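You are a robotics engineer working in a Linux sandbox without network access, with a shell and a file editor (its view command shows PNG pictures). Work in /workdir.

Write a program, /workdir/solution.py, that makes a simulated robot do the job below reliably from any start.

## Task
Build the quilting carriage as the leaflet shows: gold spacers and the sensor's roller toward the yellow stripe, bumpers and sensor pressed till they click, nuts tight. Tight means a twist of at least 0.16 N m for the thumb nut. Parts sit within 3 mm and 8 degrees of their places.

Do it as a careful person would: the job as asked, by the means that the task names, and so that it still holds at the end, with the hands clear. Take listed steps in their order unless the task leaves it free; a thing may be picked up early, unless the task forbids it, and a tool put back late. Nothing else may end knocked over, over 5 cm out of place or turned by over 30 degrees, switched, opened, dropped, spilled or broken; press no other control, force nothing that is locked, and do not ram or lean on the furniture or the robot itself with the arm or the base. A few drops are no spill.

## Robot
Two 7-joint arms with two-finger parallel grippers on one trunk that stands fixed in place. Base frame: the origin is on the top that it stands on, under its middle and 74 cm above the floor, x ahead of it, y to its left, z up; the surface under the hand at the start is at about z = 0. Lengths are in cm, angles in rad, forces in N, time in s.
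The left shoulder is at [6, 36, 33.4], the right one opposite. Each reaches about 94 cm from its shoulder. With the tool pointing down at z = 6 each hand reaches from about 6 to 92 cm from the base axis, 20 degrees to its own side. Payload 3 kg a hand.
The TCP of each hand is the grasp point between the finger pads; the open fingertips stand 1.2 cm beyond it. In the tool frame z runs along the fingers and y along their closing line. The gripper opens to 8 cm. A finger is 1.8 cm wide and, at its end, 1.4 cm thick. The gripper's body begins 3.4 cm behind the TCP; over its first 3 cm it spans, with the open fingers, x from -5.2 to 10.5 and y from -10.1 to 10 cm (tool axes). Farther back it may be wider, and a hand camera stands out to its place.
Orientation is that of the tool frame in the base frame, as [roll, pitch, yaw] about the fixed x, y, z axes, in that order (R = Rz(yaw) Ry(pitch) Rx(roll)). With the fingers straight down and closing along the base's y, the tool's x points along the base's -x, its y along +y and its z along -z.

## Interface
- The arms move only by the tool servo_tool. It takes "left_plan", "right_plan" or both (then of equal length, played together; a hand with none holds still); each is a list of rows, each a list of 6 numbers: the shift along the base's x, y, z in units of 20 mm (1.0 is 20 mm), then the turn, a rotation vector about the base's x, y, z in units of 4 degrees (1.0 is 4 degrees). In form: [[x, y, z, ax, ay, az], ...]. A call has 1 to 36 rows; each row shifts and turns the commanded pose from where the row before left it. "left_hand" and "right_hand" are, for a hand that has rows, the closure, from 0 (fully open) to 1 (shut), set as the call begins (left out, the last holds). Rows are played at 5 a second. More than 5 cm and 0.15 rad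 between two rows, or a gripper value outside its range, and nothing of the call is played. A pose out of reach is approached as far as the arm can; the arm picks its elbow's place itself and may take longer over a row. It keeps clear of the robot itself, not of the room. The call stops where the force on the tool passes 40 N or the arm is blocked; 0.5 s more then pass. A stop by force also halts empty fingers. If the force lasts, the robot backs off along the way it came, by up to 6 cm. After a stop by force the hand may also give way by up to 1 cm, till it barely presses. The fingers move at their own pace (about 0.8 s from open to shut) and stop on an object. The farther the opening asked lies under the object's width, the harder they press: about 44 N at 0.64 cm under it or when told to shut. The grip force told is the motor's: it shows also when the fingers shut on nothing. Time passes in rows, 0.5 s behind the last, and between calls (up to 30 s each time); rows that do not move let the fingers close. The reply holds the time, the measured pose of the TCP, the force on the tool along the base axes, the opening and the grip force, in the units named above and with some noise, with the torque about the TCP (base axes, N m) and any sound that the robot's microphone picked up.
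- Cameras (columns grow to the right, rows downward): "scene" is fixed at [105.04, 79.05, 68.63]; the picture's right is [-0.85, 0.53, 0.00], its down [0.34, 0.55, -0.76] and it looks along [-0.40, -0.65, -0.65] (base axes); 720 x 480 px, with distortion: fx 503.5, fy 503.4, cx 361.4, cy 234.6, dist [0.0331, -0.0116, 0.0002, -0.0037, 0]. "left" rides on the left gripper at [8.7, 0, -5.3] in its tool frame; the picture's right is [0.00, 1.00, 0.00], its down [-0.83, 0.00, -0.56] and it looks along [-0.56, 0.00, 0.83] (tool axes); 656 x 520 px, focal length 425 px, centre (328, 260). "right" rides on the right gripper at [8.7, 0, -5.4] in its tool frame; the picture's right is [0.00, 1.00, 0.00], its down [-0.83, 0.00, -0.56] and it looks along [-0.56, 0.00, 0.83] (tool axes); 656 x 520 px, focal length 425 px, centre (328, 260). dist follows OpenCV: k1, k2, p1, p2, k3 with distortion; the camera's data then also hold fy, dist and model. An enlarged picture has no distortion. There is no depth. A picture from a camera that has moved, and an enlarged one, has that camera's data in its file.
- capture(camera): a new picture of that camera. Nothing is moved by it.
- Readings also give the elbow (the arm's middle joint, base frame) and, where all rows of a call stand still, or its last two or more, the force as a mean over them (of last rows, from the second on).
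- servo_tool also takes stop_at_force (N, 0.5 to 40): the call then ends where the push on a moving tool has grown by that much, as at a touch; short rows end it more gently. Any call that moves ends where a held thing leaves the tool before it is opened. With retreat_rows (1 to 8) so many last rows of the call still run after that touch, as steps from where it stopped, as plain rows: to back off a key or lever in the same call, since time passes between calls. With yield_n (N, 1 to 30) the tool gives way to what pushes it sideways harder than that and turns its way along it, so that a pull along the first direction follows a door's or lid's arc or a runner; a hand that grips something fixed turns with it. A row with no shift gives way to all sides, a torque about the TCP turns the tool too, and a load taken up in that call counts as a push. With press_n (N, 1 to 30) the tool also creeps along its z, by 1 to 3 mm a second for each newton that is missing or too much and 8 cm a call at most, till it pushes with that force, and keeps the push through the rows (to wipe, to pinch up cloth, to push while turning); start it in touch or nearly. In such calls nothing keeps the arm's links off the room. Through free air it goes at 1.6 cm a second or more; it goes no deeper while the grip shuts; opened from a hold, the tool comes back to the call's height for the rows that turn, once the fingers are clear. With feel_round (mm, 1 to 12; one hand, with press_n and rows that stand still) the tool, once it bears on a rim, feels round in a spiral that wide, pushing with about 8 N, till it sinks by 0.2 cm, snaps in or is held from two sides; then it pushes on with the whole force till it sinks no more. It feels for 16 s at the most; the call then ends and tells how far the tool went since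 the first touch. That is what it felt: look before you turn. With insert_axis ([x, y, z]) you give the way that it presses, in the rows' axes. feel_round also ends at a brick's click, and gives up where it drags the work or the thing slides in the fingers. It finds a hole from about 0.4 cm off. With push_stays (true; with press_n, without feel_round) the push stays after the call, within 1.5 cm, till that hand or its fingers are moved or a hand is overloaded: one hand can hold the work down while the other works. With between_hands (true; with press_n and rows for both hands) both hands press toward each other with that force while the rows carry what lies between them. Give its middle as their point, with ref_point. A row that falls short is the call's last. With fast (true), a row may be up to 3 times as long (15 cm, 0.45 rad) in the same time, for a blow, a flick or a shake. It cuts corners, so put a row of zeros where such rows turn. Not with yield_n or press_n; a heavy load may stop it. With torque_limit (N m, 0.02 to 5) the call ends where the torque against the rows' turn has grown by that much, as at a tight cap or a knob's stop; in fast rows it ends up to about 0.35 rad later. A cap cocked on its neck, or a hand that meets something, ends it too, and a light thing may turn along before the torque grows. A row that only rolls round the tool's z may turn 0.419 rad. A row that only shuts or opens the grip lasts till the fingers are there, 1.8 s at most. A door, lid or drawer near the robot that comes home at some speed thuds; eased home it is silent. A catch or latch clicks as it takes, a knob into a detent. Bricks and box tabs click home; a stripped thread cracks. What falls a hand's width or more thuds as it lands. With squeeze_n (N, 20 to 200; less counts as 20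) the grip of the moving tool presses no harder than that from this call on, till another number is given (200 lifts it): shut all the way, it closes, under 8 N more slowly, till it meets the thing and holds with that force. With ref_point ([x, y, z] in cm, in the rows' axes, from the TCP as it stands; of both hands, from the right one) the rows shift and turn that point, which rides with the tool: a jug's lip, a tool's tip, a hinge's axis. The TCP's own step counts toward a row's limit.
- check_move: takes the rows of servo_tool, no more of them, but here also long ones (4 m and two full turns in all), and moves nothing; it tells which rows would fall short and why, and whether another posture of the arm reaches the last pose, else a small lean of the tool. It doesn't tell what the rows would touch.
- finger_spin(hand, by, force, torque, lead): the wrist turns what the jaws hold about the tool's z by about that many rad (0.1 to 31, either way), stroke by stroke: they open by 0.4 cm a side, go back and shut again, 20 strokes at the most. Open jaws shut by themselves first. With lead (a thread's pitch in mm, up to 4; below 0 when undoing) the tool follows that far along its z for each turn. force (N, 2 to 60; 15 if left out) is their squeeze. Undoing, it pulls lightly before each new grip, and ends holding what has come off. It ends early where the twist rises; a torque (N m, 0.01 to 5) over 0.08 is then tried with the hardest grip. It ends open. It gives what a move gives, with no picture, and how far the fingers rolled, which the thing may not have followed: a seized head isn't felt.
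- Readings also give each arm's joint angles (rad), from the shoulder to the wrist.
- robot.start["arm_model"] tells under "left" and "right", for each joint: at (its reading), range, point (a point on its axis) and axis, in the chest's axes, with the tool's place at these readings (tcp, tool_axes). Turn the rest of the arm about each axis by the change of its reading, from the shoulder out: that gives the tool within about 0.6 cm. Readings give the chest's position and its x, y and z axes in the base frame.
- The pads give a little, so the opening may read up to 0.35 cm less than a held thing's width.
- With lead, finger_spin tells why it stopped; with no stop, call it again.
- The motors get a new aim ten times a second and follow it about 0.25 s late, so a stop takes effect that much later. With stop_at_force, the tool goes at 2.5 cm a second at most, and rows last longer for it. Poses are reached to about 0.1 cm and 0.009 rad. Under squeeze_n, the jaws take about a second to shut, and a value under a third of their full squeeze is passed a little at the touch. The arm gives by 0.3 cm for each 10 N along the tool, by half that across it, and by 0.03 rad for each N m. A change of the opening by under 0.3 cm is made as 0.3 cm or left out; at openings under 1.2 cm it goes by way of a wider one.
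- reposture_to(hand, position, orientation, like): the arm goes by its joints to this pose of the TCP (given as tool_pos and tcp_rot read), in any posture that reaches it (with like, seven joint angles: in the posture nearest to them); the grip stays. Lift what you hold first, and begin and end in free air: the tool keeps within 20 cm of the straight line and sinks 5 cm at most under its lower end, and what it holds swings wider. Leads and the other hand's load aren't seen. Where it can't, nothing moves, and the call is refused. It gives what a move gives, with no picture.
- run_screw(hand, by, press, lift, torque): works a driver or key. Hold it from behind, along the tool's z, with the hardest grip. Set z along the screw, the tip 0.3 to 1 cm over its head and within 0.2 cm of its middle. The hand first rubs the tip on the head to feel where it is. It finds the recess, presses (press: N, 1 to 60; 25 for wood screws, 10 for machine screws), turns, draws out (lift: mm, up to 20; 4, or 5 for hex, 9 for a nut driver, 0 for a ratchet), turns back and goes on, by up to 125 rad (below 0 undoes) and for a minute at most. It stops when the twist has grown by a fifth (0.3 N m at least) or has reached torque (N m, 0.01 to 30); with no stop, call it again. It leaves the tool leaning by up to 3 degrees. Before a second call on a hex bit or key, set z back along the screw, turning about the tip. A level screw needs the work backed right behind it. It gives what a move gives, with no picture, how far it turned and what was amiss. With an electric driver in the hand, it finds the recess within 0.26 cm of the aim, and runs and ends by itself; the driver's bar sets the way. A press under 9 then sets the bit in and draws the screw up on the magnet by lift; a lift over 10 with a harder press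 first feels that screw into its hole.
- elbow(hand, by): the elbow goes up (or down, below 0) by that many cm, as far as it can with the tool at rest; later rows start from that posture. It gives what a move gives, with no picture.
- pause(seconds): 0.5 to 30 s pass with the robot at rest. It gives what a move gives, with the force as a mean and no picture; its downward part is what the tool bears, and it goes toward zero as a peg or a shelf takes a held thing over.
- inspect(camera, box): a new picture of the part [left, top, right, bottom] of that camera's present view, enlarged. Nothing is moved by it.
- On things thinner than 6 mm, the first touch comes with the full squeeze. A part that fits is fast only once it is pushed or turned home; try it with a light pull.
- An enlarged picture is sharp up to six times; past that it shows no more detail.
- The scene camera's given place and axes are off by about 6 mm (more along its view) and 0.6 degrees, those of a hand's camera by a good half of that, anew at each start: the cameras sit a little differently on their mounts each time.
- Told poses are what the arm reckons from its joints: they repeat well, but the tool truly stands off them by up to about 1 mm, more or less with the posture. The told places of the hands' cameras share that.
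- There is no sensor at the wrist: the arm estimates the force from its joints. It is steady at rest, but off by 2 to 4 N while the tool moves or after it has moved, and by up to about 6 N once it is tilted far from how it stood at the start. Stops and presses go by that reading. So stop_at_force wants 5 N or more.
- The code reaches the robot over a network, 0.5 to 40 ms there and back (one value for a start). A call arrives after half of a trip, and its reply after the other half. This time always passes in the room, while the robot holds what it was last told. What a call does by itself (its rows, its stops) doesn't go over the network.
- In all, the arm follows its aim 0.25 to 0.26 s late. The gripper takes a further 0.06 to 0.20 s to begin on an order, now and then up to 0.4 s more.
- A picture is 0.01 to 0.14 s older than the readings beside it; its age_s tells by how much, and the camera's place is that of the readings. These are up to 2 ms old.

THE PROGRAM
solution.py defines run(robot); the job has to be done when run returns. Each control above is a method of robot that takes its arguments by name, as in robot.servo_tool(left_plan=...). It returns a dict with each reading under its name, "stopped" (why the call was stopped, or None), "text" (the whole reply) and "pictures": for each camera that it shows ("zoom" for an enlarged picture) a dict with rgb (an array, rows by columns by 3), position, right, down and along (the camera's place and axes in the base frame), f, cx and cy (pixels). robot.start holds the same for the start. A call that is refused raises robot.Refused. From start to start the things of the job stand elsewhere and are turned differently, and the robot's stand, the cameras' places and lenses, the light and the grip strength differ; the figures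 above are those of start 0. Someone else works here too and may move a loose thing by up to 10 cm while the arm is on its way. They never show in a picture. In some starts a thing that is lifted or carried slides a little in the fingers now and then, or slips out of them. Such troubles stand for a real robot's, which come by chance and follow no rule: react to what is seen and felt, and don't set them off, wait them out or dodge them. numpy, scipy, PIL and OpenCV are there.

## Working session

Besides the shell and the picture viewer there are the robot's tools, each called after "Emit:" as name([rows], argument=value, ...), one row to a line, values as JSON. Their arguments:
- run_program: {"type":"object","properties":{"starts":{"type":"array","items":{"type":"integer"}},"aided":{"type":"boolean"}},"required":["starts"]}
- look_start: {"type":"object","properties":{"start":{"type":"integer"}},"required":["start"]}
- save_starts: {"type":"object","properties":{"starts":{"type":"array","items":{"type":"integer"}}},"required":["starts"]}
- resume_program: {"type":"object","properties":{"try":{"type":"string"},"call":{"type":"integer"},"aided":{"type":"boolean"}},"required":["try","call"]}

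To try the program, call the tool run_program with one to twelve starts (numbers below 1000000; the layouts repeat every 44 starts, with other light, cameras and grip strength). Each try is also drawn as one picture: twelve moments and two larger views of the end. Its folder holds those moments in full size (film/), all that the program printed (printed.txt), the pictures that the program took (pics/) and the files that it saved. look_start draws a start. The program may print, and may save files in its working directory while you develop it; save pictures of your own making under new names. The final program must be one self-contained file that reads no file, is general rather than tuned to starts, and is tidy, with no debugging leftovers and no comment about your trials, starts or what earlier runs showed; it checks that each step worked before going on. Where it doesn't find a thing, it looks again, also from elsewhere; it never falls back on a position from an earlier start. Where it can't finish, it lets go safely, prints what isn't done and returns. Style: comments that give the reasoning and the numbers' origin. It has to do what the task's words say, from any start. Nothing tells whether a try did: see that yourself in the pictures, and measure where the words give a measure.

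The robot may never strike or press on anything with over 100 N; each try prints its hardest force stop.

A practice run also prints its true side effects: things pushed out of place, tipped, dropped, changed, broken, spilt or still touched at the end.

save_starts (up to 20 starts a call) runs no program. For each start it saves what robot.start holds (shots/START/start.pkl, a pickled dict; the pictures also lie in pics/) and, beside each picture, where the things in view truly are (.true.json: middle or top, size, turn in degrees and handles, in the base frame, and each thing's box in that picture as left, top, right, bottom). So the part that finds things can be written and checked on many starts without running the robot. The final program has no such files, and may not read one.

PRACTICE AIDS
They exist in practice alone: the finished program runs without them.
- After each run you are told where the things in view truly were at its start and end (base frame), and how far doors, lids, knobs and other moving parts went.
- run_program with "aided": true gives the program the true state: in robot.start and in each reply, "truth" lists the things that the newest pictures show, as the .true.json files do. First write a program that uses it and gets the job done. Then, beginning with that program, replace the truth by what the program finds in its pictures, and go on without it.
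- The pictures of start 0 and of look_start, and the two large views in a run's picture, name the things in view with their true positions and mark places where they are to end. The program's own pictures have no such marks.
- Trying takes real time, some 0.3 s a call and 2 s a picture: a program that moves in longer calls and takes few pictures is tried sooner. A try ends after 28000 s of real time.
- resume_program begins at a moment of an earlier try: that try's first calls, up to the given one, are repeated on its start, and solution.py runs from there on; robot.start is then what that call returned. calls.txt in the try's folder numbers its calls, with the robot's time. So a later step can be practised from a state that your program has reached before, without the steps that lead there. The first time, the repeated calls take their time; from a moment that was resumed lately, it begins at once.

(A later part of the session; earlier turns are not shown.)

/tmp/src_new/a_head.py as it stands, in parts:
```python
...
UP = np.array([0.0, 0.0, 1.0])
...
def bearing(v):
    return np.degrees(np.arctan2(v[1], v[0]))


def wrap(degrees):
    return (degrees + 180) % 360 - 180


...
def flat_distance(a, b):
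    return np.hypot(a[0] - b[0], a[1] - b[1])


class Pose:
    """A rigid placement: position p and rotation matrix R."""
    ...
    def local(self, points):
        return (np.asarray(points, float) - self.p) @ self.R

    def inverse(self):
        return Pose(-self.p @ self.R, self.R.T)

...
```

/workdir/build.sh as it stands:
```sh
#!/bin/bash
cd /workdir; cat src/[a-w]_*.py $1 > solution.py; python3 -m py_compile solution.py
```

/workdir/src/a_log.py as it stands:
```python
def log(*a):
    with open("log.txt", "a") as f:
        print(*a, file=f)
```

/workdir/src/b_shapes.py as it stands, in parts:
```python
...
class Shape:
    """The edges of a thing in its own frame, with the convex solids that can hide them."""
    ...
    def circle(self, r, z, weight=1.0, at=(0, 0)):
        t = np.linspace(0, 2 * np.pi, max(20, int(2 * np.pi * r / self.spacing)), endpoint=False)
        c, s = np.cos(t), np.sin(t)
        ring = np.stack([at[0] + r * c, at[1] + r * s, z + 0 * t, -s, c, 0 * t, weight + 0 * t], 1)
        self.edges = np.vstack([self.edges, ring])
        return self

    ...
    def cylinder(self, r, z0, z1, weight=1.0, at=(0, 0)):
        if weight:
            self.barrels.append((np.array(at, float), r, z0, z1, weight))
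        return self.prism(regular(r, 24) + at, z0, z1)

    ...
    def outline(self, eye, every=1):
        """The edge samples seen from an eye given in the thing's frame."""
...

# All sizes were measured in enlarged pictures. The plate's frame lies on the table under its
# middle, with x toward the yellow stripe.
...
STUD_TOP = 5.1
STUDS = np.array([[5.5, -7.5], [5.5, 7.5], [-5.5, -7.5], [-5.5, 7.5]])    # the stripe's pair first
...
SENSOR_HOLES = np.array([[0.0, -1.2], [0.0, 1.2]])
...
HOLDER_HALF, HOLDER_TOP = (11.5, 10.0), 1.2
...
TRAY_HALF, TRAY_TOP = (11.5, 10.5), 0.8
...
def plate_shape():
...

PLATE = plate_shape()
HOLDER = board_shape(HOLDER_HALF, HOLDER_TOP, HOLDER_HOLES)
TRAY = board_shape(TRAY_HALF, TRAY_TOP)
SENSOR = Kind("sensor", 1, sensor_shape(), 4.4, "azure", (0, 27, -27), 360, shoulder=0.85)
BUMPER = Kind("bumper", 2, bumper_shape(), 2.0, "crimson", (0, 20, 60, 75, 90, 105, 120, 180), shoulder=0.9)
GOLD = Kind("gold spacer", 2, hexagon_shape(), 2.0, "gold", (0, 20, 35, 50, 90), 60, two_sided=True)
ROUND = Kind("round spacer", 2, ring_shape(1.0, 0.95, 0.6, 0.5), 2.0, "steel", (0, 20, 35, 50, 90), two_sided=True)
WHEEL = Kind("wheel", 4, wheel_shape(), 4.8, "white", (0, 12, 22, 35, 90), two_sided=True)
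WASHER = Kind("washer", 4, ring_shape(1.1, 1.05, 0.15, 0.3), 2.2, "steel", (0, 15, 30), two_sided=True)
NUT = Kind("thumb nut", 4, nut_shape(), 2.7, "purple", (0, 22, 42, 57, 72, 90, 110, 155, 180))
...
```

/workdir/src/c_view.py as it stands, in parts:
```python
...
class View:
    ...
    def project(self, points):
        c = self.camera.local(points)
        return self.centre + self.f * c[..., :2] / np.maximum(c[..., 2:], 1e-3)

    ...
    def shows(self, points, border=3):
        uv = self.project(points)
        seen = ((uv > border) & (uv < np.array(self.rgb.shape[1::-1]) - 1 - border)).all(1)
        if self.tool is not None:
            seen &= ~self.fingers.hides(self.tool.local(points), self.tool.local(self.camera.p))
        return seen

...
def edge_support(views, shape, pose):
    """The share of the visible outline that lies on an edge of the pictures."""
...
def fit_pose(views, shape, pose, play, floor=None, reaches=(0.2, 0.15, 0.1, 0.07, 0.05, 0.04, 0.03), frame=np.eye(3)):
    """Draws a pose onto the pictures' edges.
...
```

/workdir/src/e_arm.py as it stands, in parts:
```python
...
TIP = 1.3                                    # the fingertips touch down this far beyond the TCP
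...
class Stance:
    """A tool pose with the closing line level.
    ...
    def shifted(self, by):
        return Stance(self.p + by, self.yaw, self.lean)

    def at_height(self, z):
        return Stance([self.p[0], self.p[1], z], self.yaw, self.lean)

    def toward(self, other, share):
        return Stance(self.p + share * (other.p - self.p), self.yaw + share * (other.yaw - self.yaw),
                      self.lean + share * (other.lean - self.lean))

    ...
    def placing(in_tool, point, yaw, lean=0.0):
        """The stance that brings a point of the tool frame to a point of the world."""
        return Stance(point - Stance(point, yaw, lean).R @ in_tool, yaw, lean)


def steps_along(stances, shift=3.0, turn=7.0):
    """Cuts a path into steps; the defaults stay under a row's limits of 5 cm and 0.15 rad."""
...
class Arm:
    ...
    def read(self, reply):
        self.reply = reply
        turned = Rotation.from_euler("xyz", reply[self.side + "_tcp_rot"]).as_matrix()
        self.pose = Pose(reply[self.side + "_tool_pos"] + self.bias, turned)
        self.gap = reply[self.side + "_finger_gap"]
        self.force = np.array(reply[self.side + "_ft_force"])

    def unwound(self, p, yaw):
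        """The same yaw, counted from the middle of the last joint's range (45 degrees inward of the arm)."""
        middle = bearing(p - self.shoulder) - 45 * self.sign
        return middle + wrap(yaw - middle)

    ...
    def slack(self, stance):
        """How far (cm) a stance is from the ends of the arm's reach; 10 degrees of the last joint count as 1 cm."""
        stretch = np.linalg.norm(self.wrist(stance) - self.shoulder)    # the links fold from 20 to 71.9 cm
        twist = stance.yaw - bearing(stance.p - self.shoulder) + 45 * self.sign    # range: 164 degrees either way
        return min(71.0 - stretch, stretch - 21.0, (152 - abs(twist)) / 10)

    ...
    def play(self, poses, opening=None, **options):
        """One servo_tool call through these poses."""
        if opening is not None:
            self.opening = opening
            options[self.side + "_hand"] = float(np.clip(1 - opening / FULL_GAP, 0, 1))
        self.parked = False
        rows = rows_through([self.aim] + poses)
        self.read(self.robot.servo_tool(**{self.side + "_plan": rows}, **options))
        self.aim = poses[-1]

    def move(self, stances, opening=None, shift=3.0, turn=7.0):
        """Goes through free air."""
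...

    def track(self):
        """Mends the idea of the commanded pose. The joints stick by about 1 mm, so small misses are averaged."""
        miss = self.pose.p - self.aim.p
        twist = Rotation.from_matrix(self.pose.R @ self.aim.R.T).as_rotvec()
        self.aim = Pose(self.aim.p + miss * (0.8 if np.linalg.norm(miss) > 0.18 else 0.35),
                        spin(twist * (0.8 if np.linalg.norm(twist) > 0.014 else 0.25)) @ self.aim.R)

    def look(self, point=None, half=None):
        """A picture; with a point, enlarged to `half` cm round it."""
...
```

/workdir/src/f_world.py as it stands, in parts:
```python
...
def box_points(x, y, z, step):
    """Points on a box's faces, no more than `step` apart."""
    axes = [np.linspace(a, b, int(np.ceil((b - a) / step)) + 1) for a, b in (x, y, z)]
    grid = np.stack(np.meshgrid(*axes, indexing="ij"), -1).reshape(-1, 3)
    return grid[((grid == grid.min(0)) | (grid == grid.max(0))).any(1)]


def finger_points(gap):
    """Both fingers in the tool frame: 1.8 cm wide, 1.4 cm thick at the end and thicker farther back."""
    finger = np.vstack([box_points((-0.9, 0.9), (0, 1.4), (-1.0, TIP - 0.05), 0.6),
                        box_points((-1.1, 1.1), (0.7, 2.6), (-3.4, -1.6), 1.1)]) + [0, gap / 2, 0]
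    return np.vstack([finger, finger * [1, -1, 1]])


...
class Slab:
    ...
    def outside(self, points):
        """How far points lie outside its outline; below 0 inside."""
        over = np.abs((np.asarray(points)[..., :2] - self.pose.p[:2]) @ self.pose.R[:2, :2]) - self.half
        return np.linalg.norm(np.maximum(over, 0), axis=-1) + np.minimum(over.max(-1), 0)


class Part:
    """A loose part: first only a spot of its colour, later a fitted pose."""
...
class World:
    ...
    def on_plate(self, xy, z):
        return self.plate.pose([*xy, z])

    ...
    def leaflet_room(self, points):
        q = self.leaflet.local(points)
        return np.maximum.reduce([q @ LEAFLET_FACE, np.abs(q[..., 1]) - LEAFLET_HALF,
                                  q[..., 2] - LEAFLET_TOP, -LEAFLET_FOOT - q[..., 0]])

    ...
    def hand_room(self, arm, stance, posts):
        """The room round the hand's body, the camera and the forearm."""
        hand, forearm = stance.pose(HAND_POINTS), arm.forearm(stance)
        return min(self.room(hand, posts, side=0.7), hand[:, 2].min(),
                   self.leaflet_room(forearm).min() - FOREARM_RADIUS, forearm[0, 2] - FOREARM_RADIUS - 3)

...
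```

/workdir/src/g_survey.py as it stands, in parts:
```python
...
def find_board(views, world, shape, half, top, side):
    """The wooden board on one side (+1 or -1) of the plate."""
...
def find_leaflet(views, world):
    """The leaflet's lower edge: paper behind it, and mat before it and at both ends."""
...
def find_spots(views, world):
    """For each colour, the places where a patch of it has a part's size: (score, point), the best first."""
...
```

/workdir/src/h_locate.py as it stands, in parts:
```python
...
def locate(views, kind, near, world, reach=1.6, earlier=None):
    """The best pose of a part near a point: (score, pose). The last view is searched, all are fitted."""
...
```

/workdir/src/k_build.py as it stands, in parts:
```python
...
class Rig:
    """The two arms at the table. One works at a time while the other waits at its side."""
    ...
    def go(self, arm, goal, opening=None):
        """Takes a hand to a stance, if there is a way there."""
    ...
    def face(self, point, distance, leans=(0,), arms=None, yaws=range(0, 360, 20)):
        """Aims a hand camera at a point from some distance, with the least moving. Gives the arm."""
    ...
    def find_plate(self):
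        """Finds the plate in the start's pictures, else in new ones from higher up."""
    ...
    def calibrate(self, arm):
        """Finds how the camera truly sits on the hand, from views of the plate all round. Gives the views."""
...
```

View /workdir/pics/m.png

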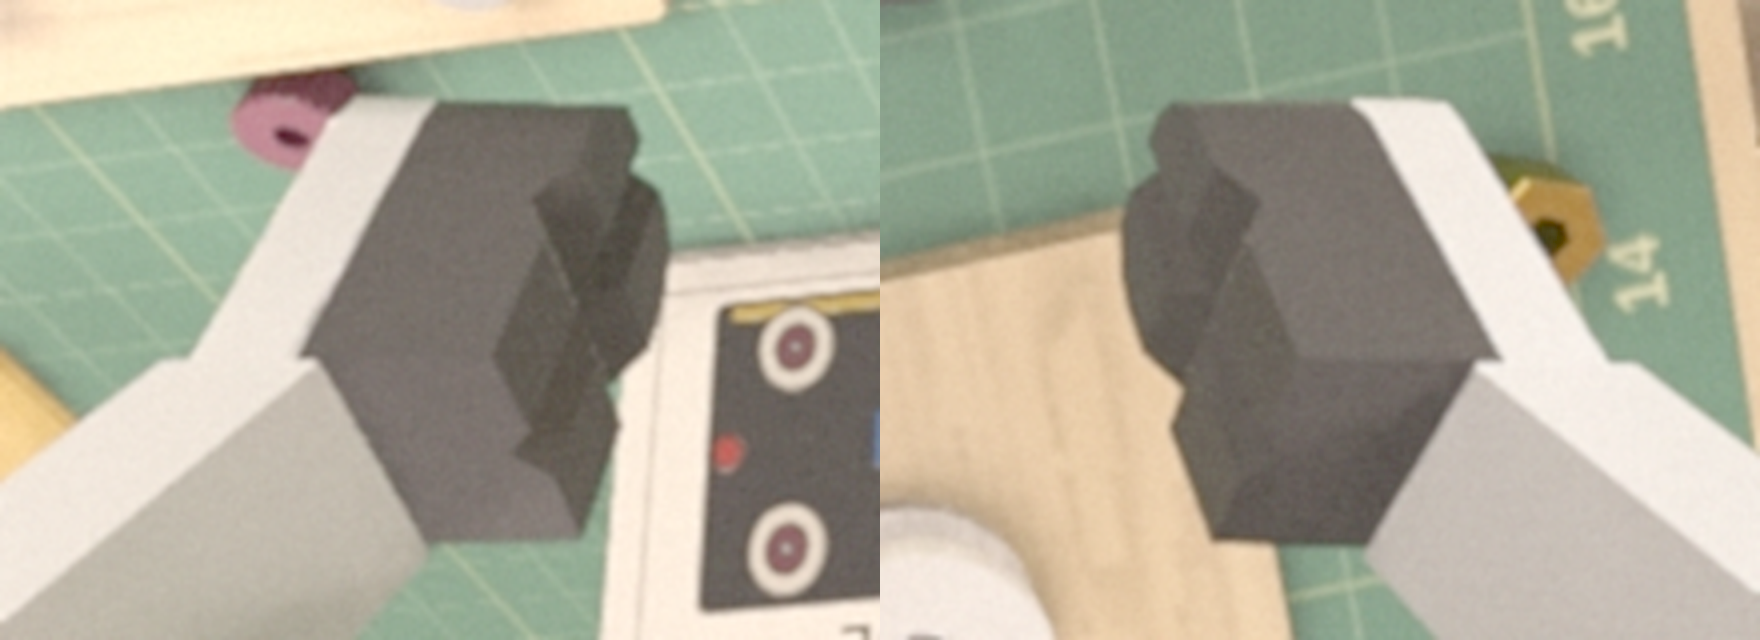

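```bash
cd /workdir && cat > src/i_plan.py <<'E'
# ---------------------------------------------------------------- planning grips and places

LEANS = (-33, -25, -15, 0, 15, 30, 42, 51)    # beyond these the camera or the hand's back meets the table
OVER_FLOOR = 0.16     # under the fingertips; the arm's height is good to about 1 mm
DEEPEST = 1.0         # a part's middle may lie this far beyond the TCP and still be on the pads
# How far beyond the TCP a level part is held: the fingertips must clear what it is to be seated on.
DEPTHS = {SENSOR: 0.62, BUMPER: 0.58, GOLD: 0.86, ROUND: 0.86, WHEEL: 0.66, WASHER: 0.9, NUT: 0.6}


class Grip:
    """A way to hold a part: the stance, the opening to come down with, and the part's pose in the tool frame."""

    def __init__(self, arm, part, stance, width, opening, room):
        self.arm, self.part, self.stance = arm, part, stance
        self.width, self.opening, self.room = width, opening, room
        self.held = stance.pose.inverse() @ part.pose

    def pitch(self, lean=0.0):
        """How far the part's axis tips toward the heading when the hand leans by `lean`."""
        axis = Stance(UP, 0, lean).R @ self.held.axis
        pitch = np.degrees(np.arctan2(axis[0], axis[2]))
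        return wrap(2 * pitch) / 2 if self.part.kind.two_sided else pitch

    def tilt(self, lean=0.0):
        tilt = Pose(R=Stance(UP, 0, lean).R @ self.held.R).tilt
        return min(tilt, 180 - tilt) if self.part.kind.two_sided else tilt


def stance_room(world, arm, stance, gaps, posts):
    """The least room round the fingers (at each gap) and the hand; below 0 if the stance won't do."""
    if arm.slack(stance) < 0.3:
        return -1.0
    fingers = stance.pose(np.vstack([finger_points(gap) for gap in gaps]))
    room = world.room(fingers, posts, side=0.1)
    return room if room < 0 else min(room, world.hand_room(arm, stance, posts) - 0.15)


def tip_drop(lean):
    """How far the lowest corner of a finger lies under the TCP."""
    return TIP * np.cos(np.radians(lean)) + 0.9 * abs(np.sin(np.radians(lean)))


def headings(part):
    """(yaw, width, point between the pads in the part's frame) for each line that the fingers may close along."""
    kind, pose = part.kind, part.pose
    if kind is SENSOR:
        yaw = bearing(pose.R[:, 1]) - 90
        return [(yaw + turn, kind.width, np.zeros(3)) for turn in (0, 180)]
    if min(pose.tilt, 180 - pose.tilt) < 5:
        return [(pose.yaw + turn, kind.width, np.zeros(3)) for turn in range(0, 360, kind.period or 15)]
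    yaw = bearing(pose.axis)
    lines = [(yaw + turn, 2 * kind.radius, np.zeros(3)) for turn in (0, 180)]
    if abs(pose.tilt - 90) < 10:    # on its side, it can also be taken by its ends
        lines += [(yaw + turn, kind.above + kind.below, (kind.above - kind.below) / 2 * UP) for turn in (90, -90)]
    return lines


def grips(world, part, arms, leans=LEANS):
    """All grips on a part that leave room round the hand, each as deep as the things round it allow."""
    posts, found = world.posts(ignore=[part]), []
    for arm, (yaw, width, point), lean in itertools.product(arms, headings(part), leans):
        middle = part.pose(point)
        # A leaning finger reaches lowest with one corner, so the part is taken toward that corner.
        aside = 0.45 * np.clip(lean / 25, -1, 1)
        for depth in sorted({DEPTHS[part.kind], 0.75, 0.88, DEEPEST}):
            stance = Stance.placing(np.array([aside, 0, depth]), middle, yaw, lean)
            stance.yaw = arm.unwound(stance.p, yaw)
            if depth < DEPTHS[part.kind] or stance.p[2] - tip_drop(lean) < OVER_FLOOR - 0.03:
                continue
            rooms = [(stance_room(world, arm, stance, (width, width + play), posts), width + play) for play in (1.2, 0.6)]
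            room, opening = rooms[0] if rooms[0][0] > min(0.15, rooms[1][0] - 0.01) else rooms[1]
            if room > 0.1:
                found.append(Grip(arm, part, stance, width, opening, room))
                break
    return found


def elbow_room(world, grip):
    """How far (cm, up to 1.5) the open fingers stay from other things at their sides."""
    fingers = grip.stance.pose(finger_points(grip.opening))
    posts = world.posts(ignore=[grip.part])
    beside = np.hypot(fingers[:, None, 0] - posts[:, 0], fingers[:, None, 1] - posts[:, 1]) - posts[:, 2]
    return min(1.5, np.maximum(beside, fingers[:, None, 2] - posts[:, 3]).min())


def effort(arm, stance):
    """A small cost for far travel, for changing arms and for the ends of the reach."""
    return abs(stance.yaw - arm.stance.yaw) / 400 + 0.3 * arm.parked + 0.3 * max(0, 2.5 - arm.slack(stance))


def lean_cost(lean):
    return (lean / (33 if lean < 0 else 51)) ** 4


def stances_over(world, grip, point, leans, yaws, in_part=(0, 0, 0)):
    """(stance, room) for each way to bring a point of the held part to a point of the world."""
    posts, arm, found = world.posts(ignore=[grip.part]), grip.arm, []
    for yaw, lean in itertools.product(yaws, leans):
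        stance = Stance.placing(grip.held(in_part), point, yaw, lean)
        stance.yaw = arm.unwound(stance.p, yaw)
        found.append((stance, stance_room(world, arm, stance, (grip.width + 0.9,), posts)))
    return [(stance, room) for stance, room in found if room > 0.08]


def free_spots(world, part):
    """Points on the mat or the tray with a flat, bare round to them: (point, that round's radius)."""
    points = world.chart.points(0)[::5, ::5].reshape(-1, 3)
    on_tray = -world.boards[1].outside(points)
    on_mat = np.minimum.reduce([world.bare[::5, ::5].ravel()] + [slab.outside(points) for slab in world.slabs])
    points[on_tray > 0, 2] = TRAY_TOP
    posts = world.posts(ignore=[part])
    others = (np.hypot(points[:, None, 0] - posts[:, 0], points[:, None, 1] - posts[:, 1]) - posts[:, 2]).min(1)
    radius = np.minimum.reduce([np.maximum(on_tray, on_mat), others, world.leaflet_room(points) - 4])
    return [(point, r) for point, r in zip(points, radius) if r > part.kind.radius + 2]
E
python3 - <<'E'
s=open('/workdir/src/e_arm.py').read()
s=s.replace('''    def track(self):''','''    def feel(self, goal, force=6.0, step=0.4):
        """Goes straight to a stance but stops at a touch; short steps touch gently. Tells whether it touched."""
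        start = self.stance
        steps = steps_along([start, goal], max(step, np.linalg.norm(goal.p - start.p) / 35))
        self.play([s.pose for s in steps] + [goal.pose], stop_at_force=force)
        self.stance = goal
        if not self.reply["stopped"]:
            self.track()
            return False
        # The commanded pose is left on the line, as far along it as the tool got.
        way = goal.p - start.p
        self.stance = start.toward(goal, np.clip((self.pose.p - start.p) @ way / max(way @ way, 1e-9), 0, 1))
        self.aim = self.stance.pose
        return True

    def centre(self, goal):
        """Takes up what the sticking joints have left of the way to a nearby stance."""
        for _ in range(3):
            miss = (goal.p - self.pose.p) * [1, 1, 0]
            if np.linalg.norm(miss) < 0.035:
                break
            self.stance = self.stance.shifted(miss * 0.8)
            self.play([self.aim.shifted(miss * 0.8)])

    def set_fingers(self, opening, **options):
        """A row that only works the fingers lasts till they are there."""
        self.play([self.aim], opening, **options)

    def track(self):''')
s=s.replace('''        self.aim = poses[-1]
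''','''        self.aim = poses[-1]
        log("  ", self.side[0], len(rows), {k: v for k, v in options.items() if "hand" not in k}, "pos", self.pose.p.round(2), "miss", (self.pose.p - self.aim.p).round(2), "gap", self.gap, "F", self.force.round(0), self.reply["stopped"] or "", self.reply.get("sound", ""))
''')
open('/workdir/src/e_arm.py','w').write(s)
s=open('/workdir/src/b_shapes.py').read()
s=s.replace('''PLATE = plate_shape()
''','''PLATE = plate_shape()
STUD = Shape(0.05).cylinder(0.4, -0.85, -0.1).circle(0.3, 0, 2).circle(0.4, -0.1)    # its bright tip, from the top
''')
open('/workdir/src/b_shapes.py','w').write(s)
s=open('/workdir/src/f_world.py').read()
s=s.replace('''def finger_points(gap):
    """Both fingers in the tool frame: 1.8 cm wide, 1.4 cm thick at the end and thicker farther back."""
    finger = np.vstack([box_points((-0.9, 0.9), (0, 1.4), (-1.0, TIP - 0.05), 0.6),
                        box_points((-1.1, 1.1), (0.7, 2.6), (-3.4, -1.6), 1.1)]) + [0, gap / 2, 0]
    return np.vstack([finger, finger * [1, -1, 1]])
''','''# A finger is 1.8 cm wide, 1.4 cm thick at the end and thicker farther back.
FINGER = np.vstack([box_points((-0.9, 0.9), (0, 1.4), (-1.0, TIP - 0.03), 0.6),
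                    box_points((-1.1, 1.1), (0.7, 2.6), (-3.4, -1.6), 1.1)])


def finger_points(gap):
    """Both fingers in the tool frame."""
    finger = FINGER + [0, gap / 2, 0]
    return np.vstack([finger, finger * [1, -1, 1]])
''')
open('/workdir/src/f_world.py','w').write(s)
E
cat > src/x_exp.py <<'E'


import time,pickle
def dump(v): return dict(rgb=v.rgb,p=v.told.p,R=v.told.R,f=v.f,tp=v.tool.p,tR=v.tool.R,c=v.centre,corr=(v.told.inverse()@v.camera).__dict__,mat=v.mat)
N=[0]
def show(v,items,name):
    im=v.rgb.copy()
    for shape,pose in items:
        e=shape.outline(pose.local(v.camera.p)); P=pose(e[:,:3]); P=P[v.shows(P)]
        for u in v.project(P): cv2.circle(im,tuple((u*4).astype(int)),4,(0,255,255),-1,shift=2)
    N[0]+=1; cv2.imwrite(f'v{N[0]:03d}_{name}.png',im[...,::-1])
def pick(rig,kind,p,arm):
    w=rig.world
    a=rig.face(p,19,(10,0,25),[arm]); v=a.look(p,kind.radius+2)
    s,pose=locate([v],kind,p,w); part=Part(kind,pose); part.fitted=True
    g=min(grips(w,part,[arm],(0,)),key=lambda g:effort(arm,g.stance))
    rig.go(arm,g.stance.shifted(5*UP),g.opening)
    v=arm.look(pose.p,kind.radius+1); s,part.pose=locate([v],kind,pose.p,w,0.6,pose); log(kind.name,s,part.pose.p,part.pose.p-pose.p)
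    g=min(grips(w,part,[arm],(0,)),key=lambda g:abs(g.stance.yaw-arm.stance.yaw))
    arm.move([g.stance.shifted(1.6*UP)]); arm.centre(g.stance); arm.feel(arm.stance.at_height(g.stance.p[2]))
    g.held=arm.pose.inverse()@part.pose; log('held',g.held.p); g.held.p[1]=0
    arm.set_fingers(0); log(arm.reply['text'])
    arm.move([arm.stance.shifted(4*UP)],shift=1)
    return g
def hover(rig,g,point,shape,yaw=None,up=None):
    w=rig.world; arm=g.arm; kind=g.part.kind
    low=(0,0,-kind.below)
    yaw=arm.stance.yaw if yaw is None else yaw
    st=Stance.placing(g.held(low),point+UP*(up or kind.radius+.5),yaw); st.yaw=arm.unwound(st.p,yaw)
    rig.go(arm,st)
    v=arm.look(arm.pose([0,0,2.2]),3.8)
    p0=arm.pose@g.held
    p1=fit_pose([v],kind.shape,p0,(.1,.05,.1,2,3,3),frame=arm.pose.R)
    t0=Pose(point,w.plate.pose.R); t1=fit_pose([v],shape,t0,(.2,.2,.01,.01,.01,.01))
    show(v,[(kind.shape,p1),(shape,t1)],kind.name)
    log('inhand',edge_support([v],kind.shape,p1),(p1.p-p0.p)@arm.pose.R,p1.tilt,'target',edge_support([v],shape,t1),t1.p-t0.p)
    g.held=arm.pose.inverse()@p1
    st=Stance.placing(g.held(low),t1.p,arm.stance.yaw)
    arm.move([st.shifted(.35*UP)],shift=1); arm.centre(st)
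    return st
def run(robot):
    np.set_printoptions(suppress=True,precision=3)
    rig=Rig(robot); rig.find_plate(); L,R=rig.arms
    rig.calibrate(L); w=rig.world
    V=[rig.face(w.on_plate(q,0),33,(22,8),[L]).look() for q in ((0,30),(0,-22),(-12,8))]
    w.boards=[find_board(V,w,HOLDER,HOLDER_HALF,HOLDER_TOP,1),find_board(V,w,TRAY,TRAY_HALF,TRAY_TOP,-1)]
    w.leaflet=find_leaflet(V,w); S=find_spots(V,w)
    def near(c,q): return min([p for s,p in S[c] if s>.55],key=lambda p:flat_distance(p,q))
    g=pick(rig,SENSOR,near('azure',(50,47)),L)
    holes=Shape(.05)
    for at in SENSOR_HOLES: holes.circle(.34,0,at=at)
    yaw=L.stance.yaw+wrap(w.plate.pose.yaw-(L.pose@g.held).yaw)
    st=hover(rig,g,w.on_plate((0,0),1),holes,yaw,2.5)
    z=st.p[2]-.7
    for f in (6,15,30):
        L.feel(L.stance.at_height(z-1.0),f,.15); log('sensor',f,L.pose.p[2]-z,L.reply['text'],{k:v for k,v in L.reply.items() if k not in('text','pictures')} if f==6 else '')
    L.move([L.stance.at_height(L.pose.p[2]+.05)]); L.set_fingers(5.6); L.move([L.stance.shifted(5*UP)])
    p=w.on_plate((0,0),1.85); v=L.look(p,4); s,q=locate([v],SENSOR,p,w); show(v,[(SENSOR.shape,q)],'seated'); log('seated',s,w.plate.pose.local(q.p))
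    stud=w.on_plate(STUDS[1],STUD_TOP); base=1.0
    for kind,q in ((GOLD,(42,14)),(WHEEL,(70,4)),(WASHER,(64,34)),(NUT,(58.8,40))):
        g=pick(rig,kind,near(kind.colour,q),L)
        st=hover(rig,g,stud,STUD)
        z=st.p[2]-(STUD_TOP-base)
        t=L.feel(L.stance.shifted(-.9*UP),6,.15); log('enter',t,L.pose.p[2]-st.p[2],L.reply['text'][:300] if t else '')
        if not t:
            t=L.feel(L.stance.at_height(z-.3),6,.3); log('seat',t,L.pose.p[2]-z)
        if kind is NUT:
            for k in range(3):
                r=robot.finger_spin(hand='left',by=12.5,lead=1.25,torque=0.25,force=15); L.read(r); log('spin',L.pose.p[2]-z,r['text'])
                v=L.look(stud,3); show(v,[],'spun')
            L.aim=L.pose; L.stance=Stance(L.pose.p,L.unwound(L.pose.p,bearing(L.pose.R[:,1])-90))
        L.set_fingers(kind.width+1); L.move([L.stance.at_height(11)])
        p=stud*[1,1,0]+UP*(base+kind.below); v=L.look(p,3.5); q=fit_pose([v],kind.shape,Pose(p,(g.stance.pose@g.held).R),(.05,.05,.3,1,1,20)); show(v,[(kind.shape,q)],'seated'); log('seated',q.p-p)
        base+=kind.below+kind.above
E
./build.sh src/x_exp.py
```

```text
(no output)
```

Emit:
run_program(starts=[0])

```text
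start 0: the program crashed; ended at 53 s after 42 calls; force stops 0; side effects: none; picture: runs/013_start0/film.png
truly, at the start (base frame, cm): carriage plate middle [56.0, 14.0, 2.5], turned 90.0 degrees; hexagonal spacer middle [42.2, 14.7, 0.6], turned -71.0 degrees; steel washer middle [64.2, 33.7, 2.2], turned 87.0 degrees; grooved wheel middle [51.0, -21.0, 1.6], turned 90.0 degrees; hexagonal spacer middle [63.0, -22.1, 1.4], turned 141.0 degrees; grooved wheel middle [70.8, 4.0, 0.8], turned -47.0 degrees; steel washer middle [58.6, 33.9, 2.2], turned 87.0 degrees; round spacer middle [69.1, -23.0, 0.9], turned 84.0 degrees; steel washer middle [53.0, 34.2, 2.2], turned 87.0 degrees; grooved wheel middle [53.6, -32.5, 0.8], turned 52.0 degrees; round spacer middle [59.8, -12.5, 1.4], turned -15.0 degrees; grooved wheel middle [47.8, -3.8, 1.6], turned 157.0 degrees; steel washer middle [47.4, 34.5, 2.2], turned 87.0 degrees; thumb nut middle [42.6, 37.3, 0.8], turned -53.0 degrees; stitch sensor middle [51.3, 47.1, 2.2], turned 87.0 degrees; thumb nut middle [58.9, 39.7, 2.0], turned 87.0 degrees
truly, at the end (base frame, cm): carriage plate middle [56.0, 14.0, 2.5], turned 90.0 degrees; hexagonal spacer middle [42.2, 14.7, 0.6], turned -71.0 degrees; steel washer middle [64.2, 33.7, 2.2], turned 87.0 degrees; grooved wheel middle [51.0, -21.0, 1.6], turned 90.0 degrees; hexagonal spacer middle [63.0, -22.1, 1.4], turned 141.0 degrees; grooved wheel middle [70.8, 4.0, 0.8], turned -47.0 degrees; steel washer middle [58.6, 34.0, 2.2], turned 87.0 degrees; round spacer middle [69.1, -23.0, 0.9], turned 84.0 degrees; steel washer middle [53.0, 34.3, 2.2], turned 87.0 degrees; grooved wheel middle [53.6, -32.5, 0.8], turned 52.0 degrees; round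 spacer middle [59.8, -12.5, 1.4], turned -15.0 degrees; grooved wheel middle [47.8, -3.8, 1.6], turned 157.0 degrees; steel washer middle [47.4, 34.5, 2.2], turned 87.0 degrees; thumb nut middle [42.6, 37.3, 0.8], turned -53.0 degrees; stitch sensor middle [57.4, 22.2, 2.1], turned 89.0 degrees; thumb nut middle [58.9, 39.8, 2.0], turned 87.0 degrees
Traceback (most recent call last):
  File "solution.py", line 1328, in run
    st=hover(rig,g,w.on_plate((0,0),1),holes,yaw,2.5)
  File "solution.py", line 1305, in hover
    rig.go(arm,st)
    ~~~~~~^^^^^^^^
  File "solution.py", line 1178, in go
    arm.move(path, opening)
    ~~~~~~~~^^^^^^^^^^^^^^^
  File "solution.py", line 688, in move
    raise Trouble(f"the {self.side} arm fell short: {self.reply['stopped'] or 'out of reach'}")
<run_path>.Trouble: the left arm fell short: stopped in row 12 (left hand): the held thing left the tool; the commanded pose is now the measured one
```

```bash
cd /workdir && tail -22 runs/013_start0/log.txt | cut -c1-700
```

```text
left_tcp_rot: [-3.138, 0.001, 3.089]
left_ft_force: [-0.5, -0.9, 1.0]
left_mean force: [-0.56, -0.85, 0.88]
left_moment: [0.07, 0.09, 0.11]
left_finger_gap: 4.32
left_gripper_force: 44.0
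left_joint angles: [-0.134, 0.415, -0.086, 2.498, 0.162, 0.232, -0.424]
left_elbow: [26.0, 39.4, 58.99]
right_tool_pos: [38.94, -58.03, 33.93]
right_tcp_rot: [3.142, -0.002, 2.793]
right_ft_force: [0.0, 0.9, 1.7]
right_mean force: [0.06, 0.95, 1.73]
right_moment: [0.03, 0.12, -0.08]
right_finger_gap: 7.99
right_gripper_force: 0.0
right_joint angles: [0.014, -0.553, -0.55, 2.517, -0.309, 1.131, 0.017]
right_elbow: [-4.5, -40.4, 64.0]
left joints allow a turn about the tool's z of: [4.189, -3.142]
chest position: [0.01, -0.0, 33.4]
chest axes: [[1.0, 0.0, 0.0], [0.0, 1.0, 0.0], [0.0, 0.0, 1.0]]
   l 5 {} pos [50.39 47.26  6.71] miss [-0.   -0.05  0.02] gap 4.32 F [-1.  1. -2.]  
   l 16 {} pos [55.49 17.    9.5 ] miss [-0.49  3.05  3.77] gap 0.0 F [ 1.  0. -1.] stopped in row 12 (left hand): the held thing left the tool; the commanded pose is now the measured one 
```

View /workdir/runs/013_start0/film.png

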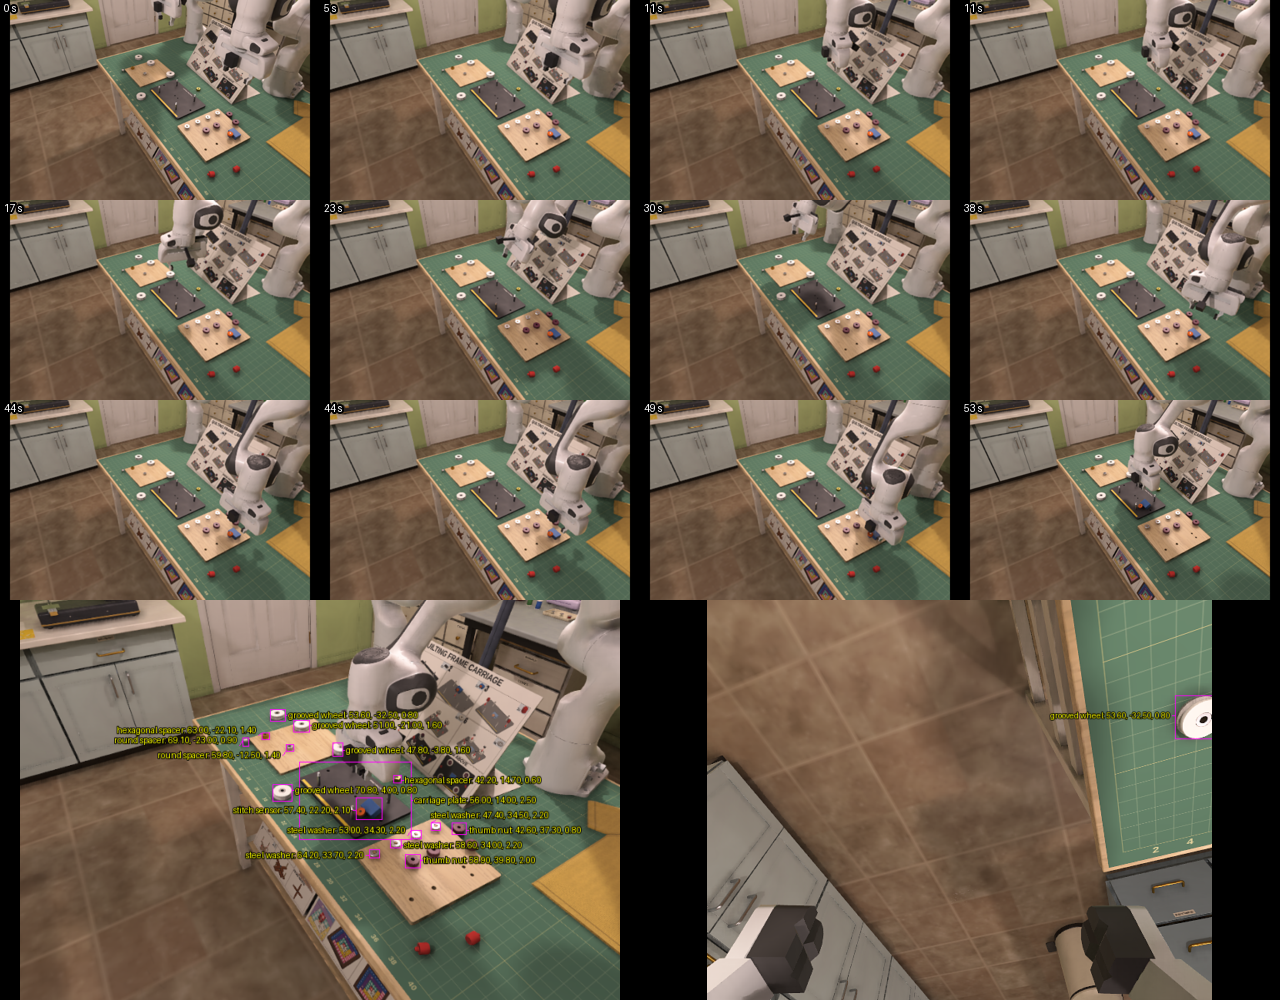

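```bash
cd /workdir && grep -n -B8 -A3 "^held" runs/013_start0/log.txt | cut -c1-400; sed -i "s/arm.set_fingers(0); log(arm.reply\['text'\])/arm.set_fingers(0)/; s/log('sensor',f,L.pose.p\[2\]-z,L.reply\['text'\],.*$/log('sensor',f,L.pose.p[2]-z,short(L.reply))/; s/L.reply\['text'\]\[:300\] if t else ''/short(L.reply)/; s/log('spin',L.pose.p\[2\]-z,r\['text'\])/log('spin',L.pose.p[2]-z,short(r))/" src/x_exp.py; cat >> src/x_exp.py <<'E'
def short(r):
    skip=('right_','chest','left_joint a','left_elbow','left_tool','time_s')
    return [l for l in r['text'].split('\n') if not l.startswith(skip)],[k for k in r if not k.startswith(('left_','right_','chest'))]
E
./build.sh src/x_exp.py
```

```text
11-   l 13 {} pos [40.9  22.01 24.99] miss [-0.11 -0.01  0.  ] gap 7.99 F [-0.  0. -2.]  
12-leaflet 1.86 [33.652 11.293  0.   ] -6.3
13-   l 11 {} pos [48.2  46.78 13.69] miss [-0.01  0.06  0.01] gap 7.99 F [-1.  0. -0.]  
14-   l 26 {} pos [50.07 46.97  7.73] miss [-0.12 -0.1   0.05] gap 5.62 F [ 0. -1. -1.]  
15-sensor 1.2931333181807272 [50.361 47.229  2.072] [0.166 0.155 0.019]
16-   l 3 {} pos [50.32 47.13  4.4 ] miss [-0.04 -0.1   0.11] gap 5.62 F [-0. -0.  0.]  
17-   l 1 {} pos [50.38 47.21  4.38] miss [ 0.   -0.06  0.05] gap 5.62 F [-0. -1.  0.]  
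18-   l 5 {'stop_at_force': 6.0} pos [50.34 47.28  2.75] miss [-0.05 -0.03  0.06] gap 5.62 F [-1. -1.  1.]  
19:held [-0.023 -0.047  0.676]
20-   l 1 {} pos [50.34 47.28  2.76] miss [-0.03 -0.02  0.05] gap 4.32 F [-0. -1.  1.]  
21-time_s: 48.6
22-left_tool_pos: [50.34, 47.28, 2.82]
```

Emit:
run_program(starts=[44,88])

```text
start 44: the program crashed; ended at 70 s after 55 calls; force stops 0; side effects: none; picture: runs/014_start44/film.png
truly, at the start (base frame, cm): carriage plate middle [56.0, 14.0, 2.5], turned 90.0 degrees; hexagonal spacer middle [42.2, 14.7, 0.6], turned -71.0 degrees; steel washer middle [64.2, 33.7, 2.2], turned 87.0 degrees; grooved wheel middle [51.0, -21.0, 1.6], turned 90.0 degrees; hexagonal spacer middle [63.0, -22.1, 1.4], turned 141.0 degrees; grooved wheel middle [70.8, 4.1, 0.8], turned -47.0 degrees; steel washer middle [58.6, 34.0, 2.2], turned 87.0 degrees; round spacer middle [69.1, -23.0, 0.9], turned 84.0 degrees; steel washer middle [53.0, 34.2, 2.2], turned 87.0 degrees; grooved wheel middle [53.6, -32.5, 0.8], turned 52.0 degrees; round spacer middle [59.8, -12.5, 1.4], turned -15.0 degrees; grooved wheel middle [47.8, -3.8, 1.6], turned 157.0 degrees; steel washer middle [47.4, 34.5, 2.2], turned 87.0 degrees; thumb nut middle [42.6, 37.3, 0.8], turned -53.0 degrees; stitch sensor middle [51.3, 47.1, 2.2], turned 87.0 degrees; thumb nut middle [58.9, 39.8, 2.0], turned 87.0 degrees
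truly, at the end (base frame, cm): carriage plate middle [56.0, 14.0, 2.5], turned 90.0 degrees; hexagonal spacer middle [42.2, 14.7, 0.6], turned -71.0 degrees; steel washer middle [64.2, 33.7, 2.2], turned 87.0 degrees; grooved wheel middle [51.0, -21.0, 1.6], turned 90.0 degrees; hexagonal spacer middle [63.0, -22.1, 1.4], turned 141.0 degrees; grooved wheel middle [70.8, 4.1, 0.8], turned -47.0 degrees; steel washer middle [58.6, 34.0, 2.2], turned 87.0 degrees; round spacer middle [69.1, -23.0, 0.9], turned 84.0 degrees; steel washer middle [53.0, 34.2, 2.2], turned 87.0 degrees; grooved wheel middle [53.6, -32.5, 0.8], turned 52.0 degrees; round spacer middle [59.8, -12.5, 1.4], turned -15.0 degrees; grooved wheel middle [47.8, -3.8, 1.6], turned 157.0 degrees; steel washer middle [47.4, 34.5, 2.2], turned 87.0 degrees; thumb nut middle [42.6, 37.3, 0.8], turned -53.0 degrees; stitch sensor middle [57.1, 14.0, 2.0], turned 90.0 degrees; thumb nut middle [58.9, 39.8, 2.0], turned 87.0 degrees
Traceback (most recent call last):
  File "solution.py", line 1332, in run
    L.move([L.stance.at_height(L.pose.p[2]+.05)]); L.set_fingers(5.6); L.move([L.stance.shifted(5*UP)])
                                                                       ~~~~~~^^^^^^^^^^^^^^^^^^^^^^^^^^
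  File "solution.py", line 688, in move
    raise Trouble(f"the {self.side} arm fell short: {self.reply['stopped'] or 'out of reach'}")
<run_path>.Trouble: the left arm fell short: out of reach

start 88: the program crashed; ended at 81 s after 63 calls; force stops 0; side effects: none; picture: runs/014_start88/film.png
truly, at the start (base frame, cm): carriage plate middle [56.0, 14.0, 2.5], turned 90.0 degrees; hexagonal spacer middle [42.2, 14.7, 0.6], turned -71.0 degrees; steel washer middle [64.2, 33.7, 2.2], turned 87.0 degrees; grooved wheel middle [51.0, -21.0, 1.6], turned 90.0 degrees; hexagonal spacer middle [63.0, -22.1, 1.4], turned 141.0 degrees; grooved wheel middle [70.8, 4.0, 0.8], turned -47.0 degrees; steel washer middle [58.6, 33.9, 2.2], turned 87.0 degrees; round spacer middle [69.1, -23.0, 0.9], turned 84.0 degrees; steel washer middle [53.0, 34.2, 2.2], turned 87.0 degrees; grooved wheel middle [53.6, -32.5, 0.8], turned 52.0 degrees; round spacer middle [59.8, -12.5, 1.4], turned -15.0 degrees; grooved wheel middle [47.8, -3.8, 1.6], turned 157.0 degrees; steel washer middle [47.4, 34.5, 2.2], turned 87.0 degrees; thumb nut middle [42.6, 37.3, 0.8], turned -53.0 degrees; stitch sensor middle [51.3, 47.1, 2.2], turned 87.0 degrees; thumb nut middle [58.9, 39.7, 2.0], turned 87.0 degrees
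truly, at the end (base frame, cm): carriage plate middle [56.0, 14.0, 2.5], turned 90.0 degrees; hexagonal spacer middle [36.8, 17.8, 1.0], turned -161.0 degrees; steel washer middle [64.2, 33.7, 2.2], turned 87.0 degrees; grooved wheel middle [51.0, -21.0, 1.6], turned 90.0 degrees; hexagonal spacer middle [63.0, -22.1, 1.4], turned 141.0 degrees; grooved wheel middle [70.8, 4.0, 0.8], turned -47.0 degrees; steel washer middle [58.6, 34.0, 2.2], turned 87.0 degrees; round spacer middle [69.1, -23.0, 0.9], turned 84.0 degrees; steel washer middle [53.0, 34.2, 2.2], turned 87.0 degrees; grooved wheel middle [53.6, -32.5, 0.8], turned 52.0 degrees; round spacer middle [59.8, -12.5, 1.4], turned -15.0 degrees; grooved wheel middle [47.8, -3.8, 1.6], turned 157.0 degrees; steel washer middle [47.4, 34.5, 2.2], turned 87.0 degrees; thumb nut middle [42.6, 37.3, 0.8], turned -53.0 degrees; stitch sensor middle [57.1, 14.0, 2.0], turned 90.0 degrees; thumb nut middle [58.9, 39.8, 2.0], turned 87.0 degrees
Traceback (most recent call last):
  File "solution.py", line 1336, in run
    g=pick(rig,kind,near(kind.colour,q),L)
  File "solution.py", line 1298, in pick
    arm.move([arm.stance.shifted(4*UP)],shift=1)
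    ~~~~~~~~^^^^^^^^^^^^^^^^^^^^^^^^^^^^^^^^^^^^
  File "solution.py", line 688, in move
    raise Trouble(f"the {self.side} arm fell short: {self.reply['stopped'] or 'out of reach'}")
<run_path>.Trouble: the left arm fell short: stopped in row 5 (left hand): the held thing left the tool; the commanded pose is now the measured one
```

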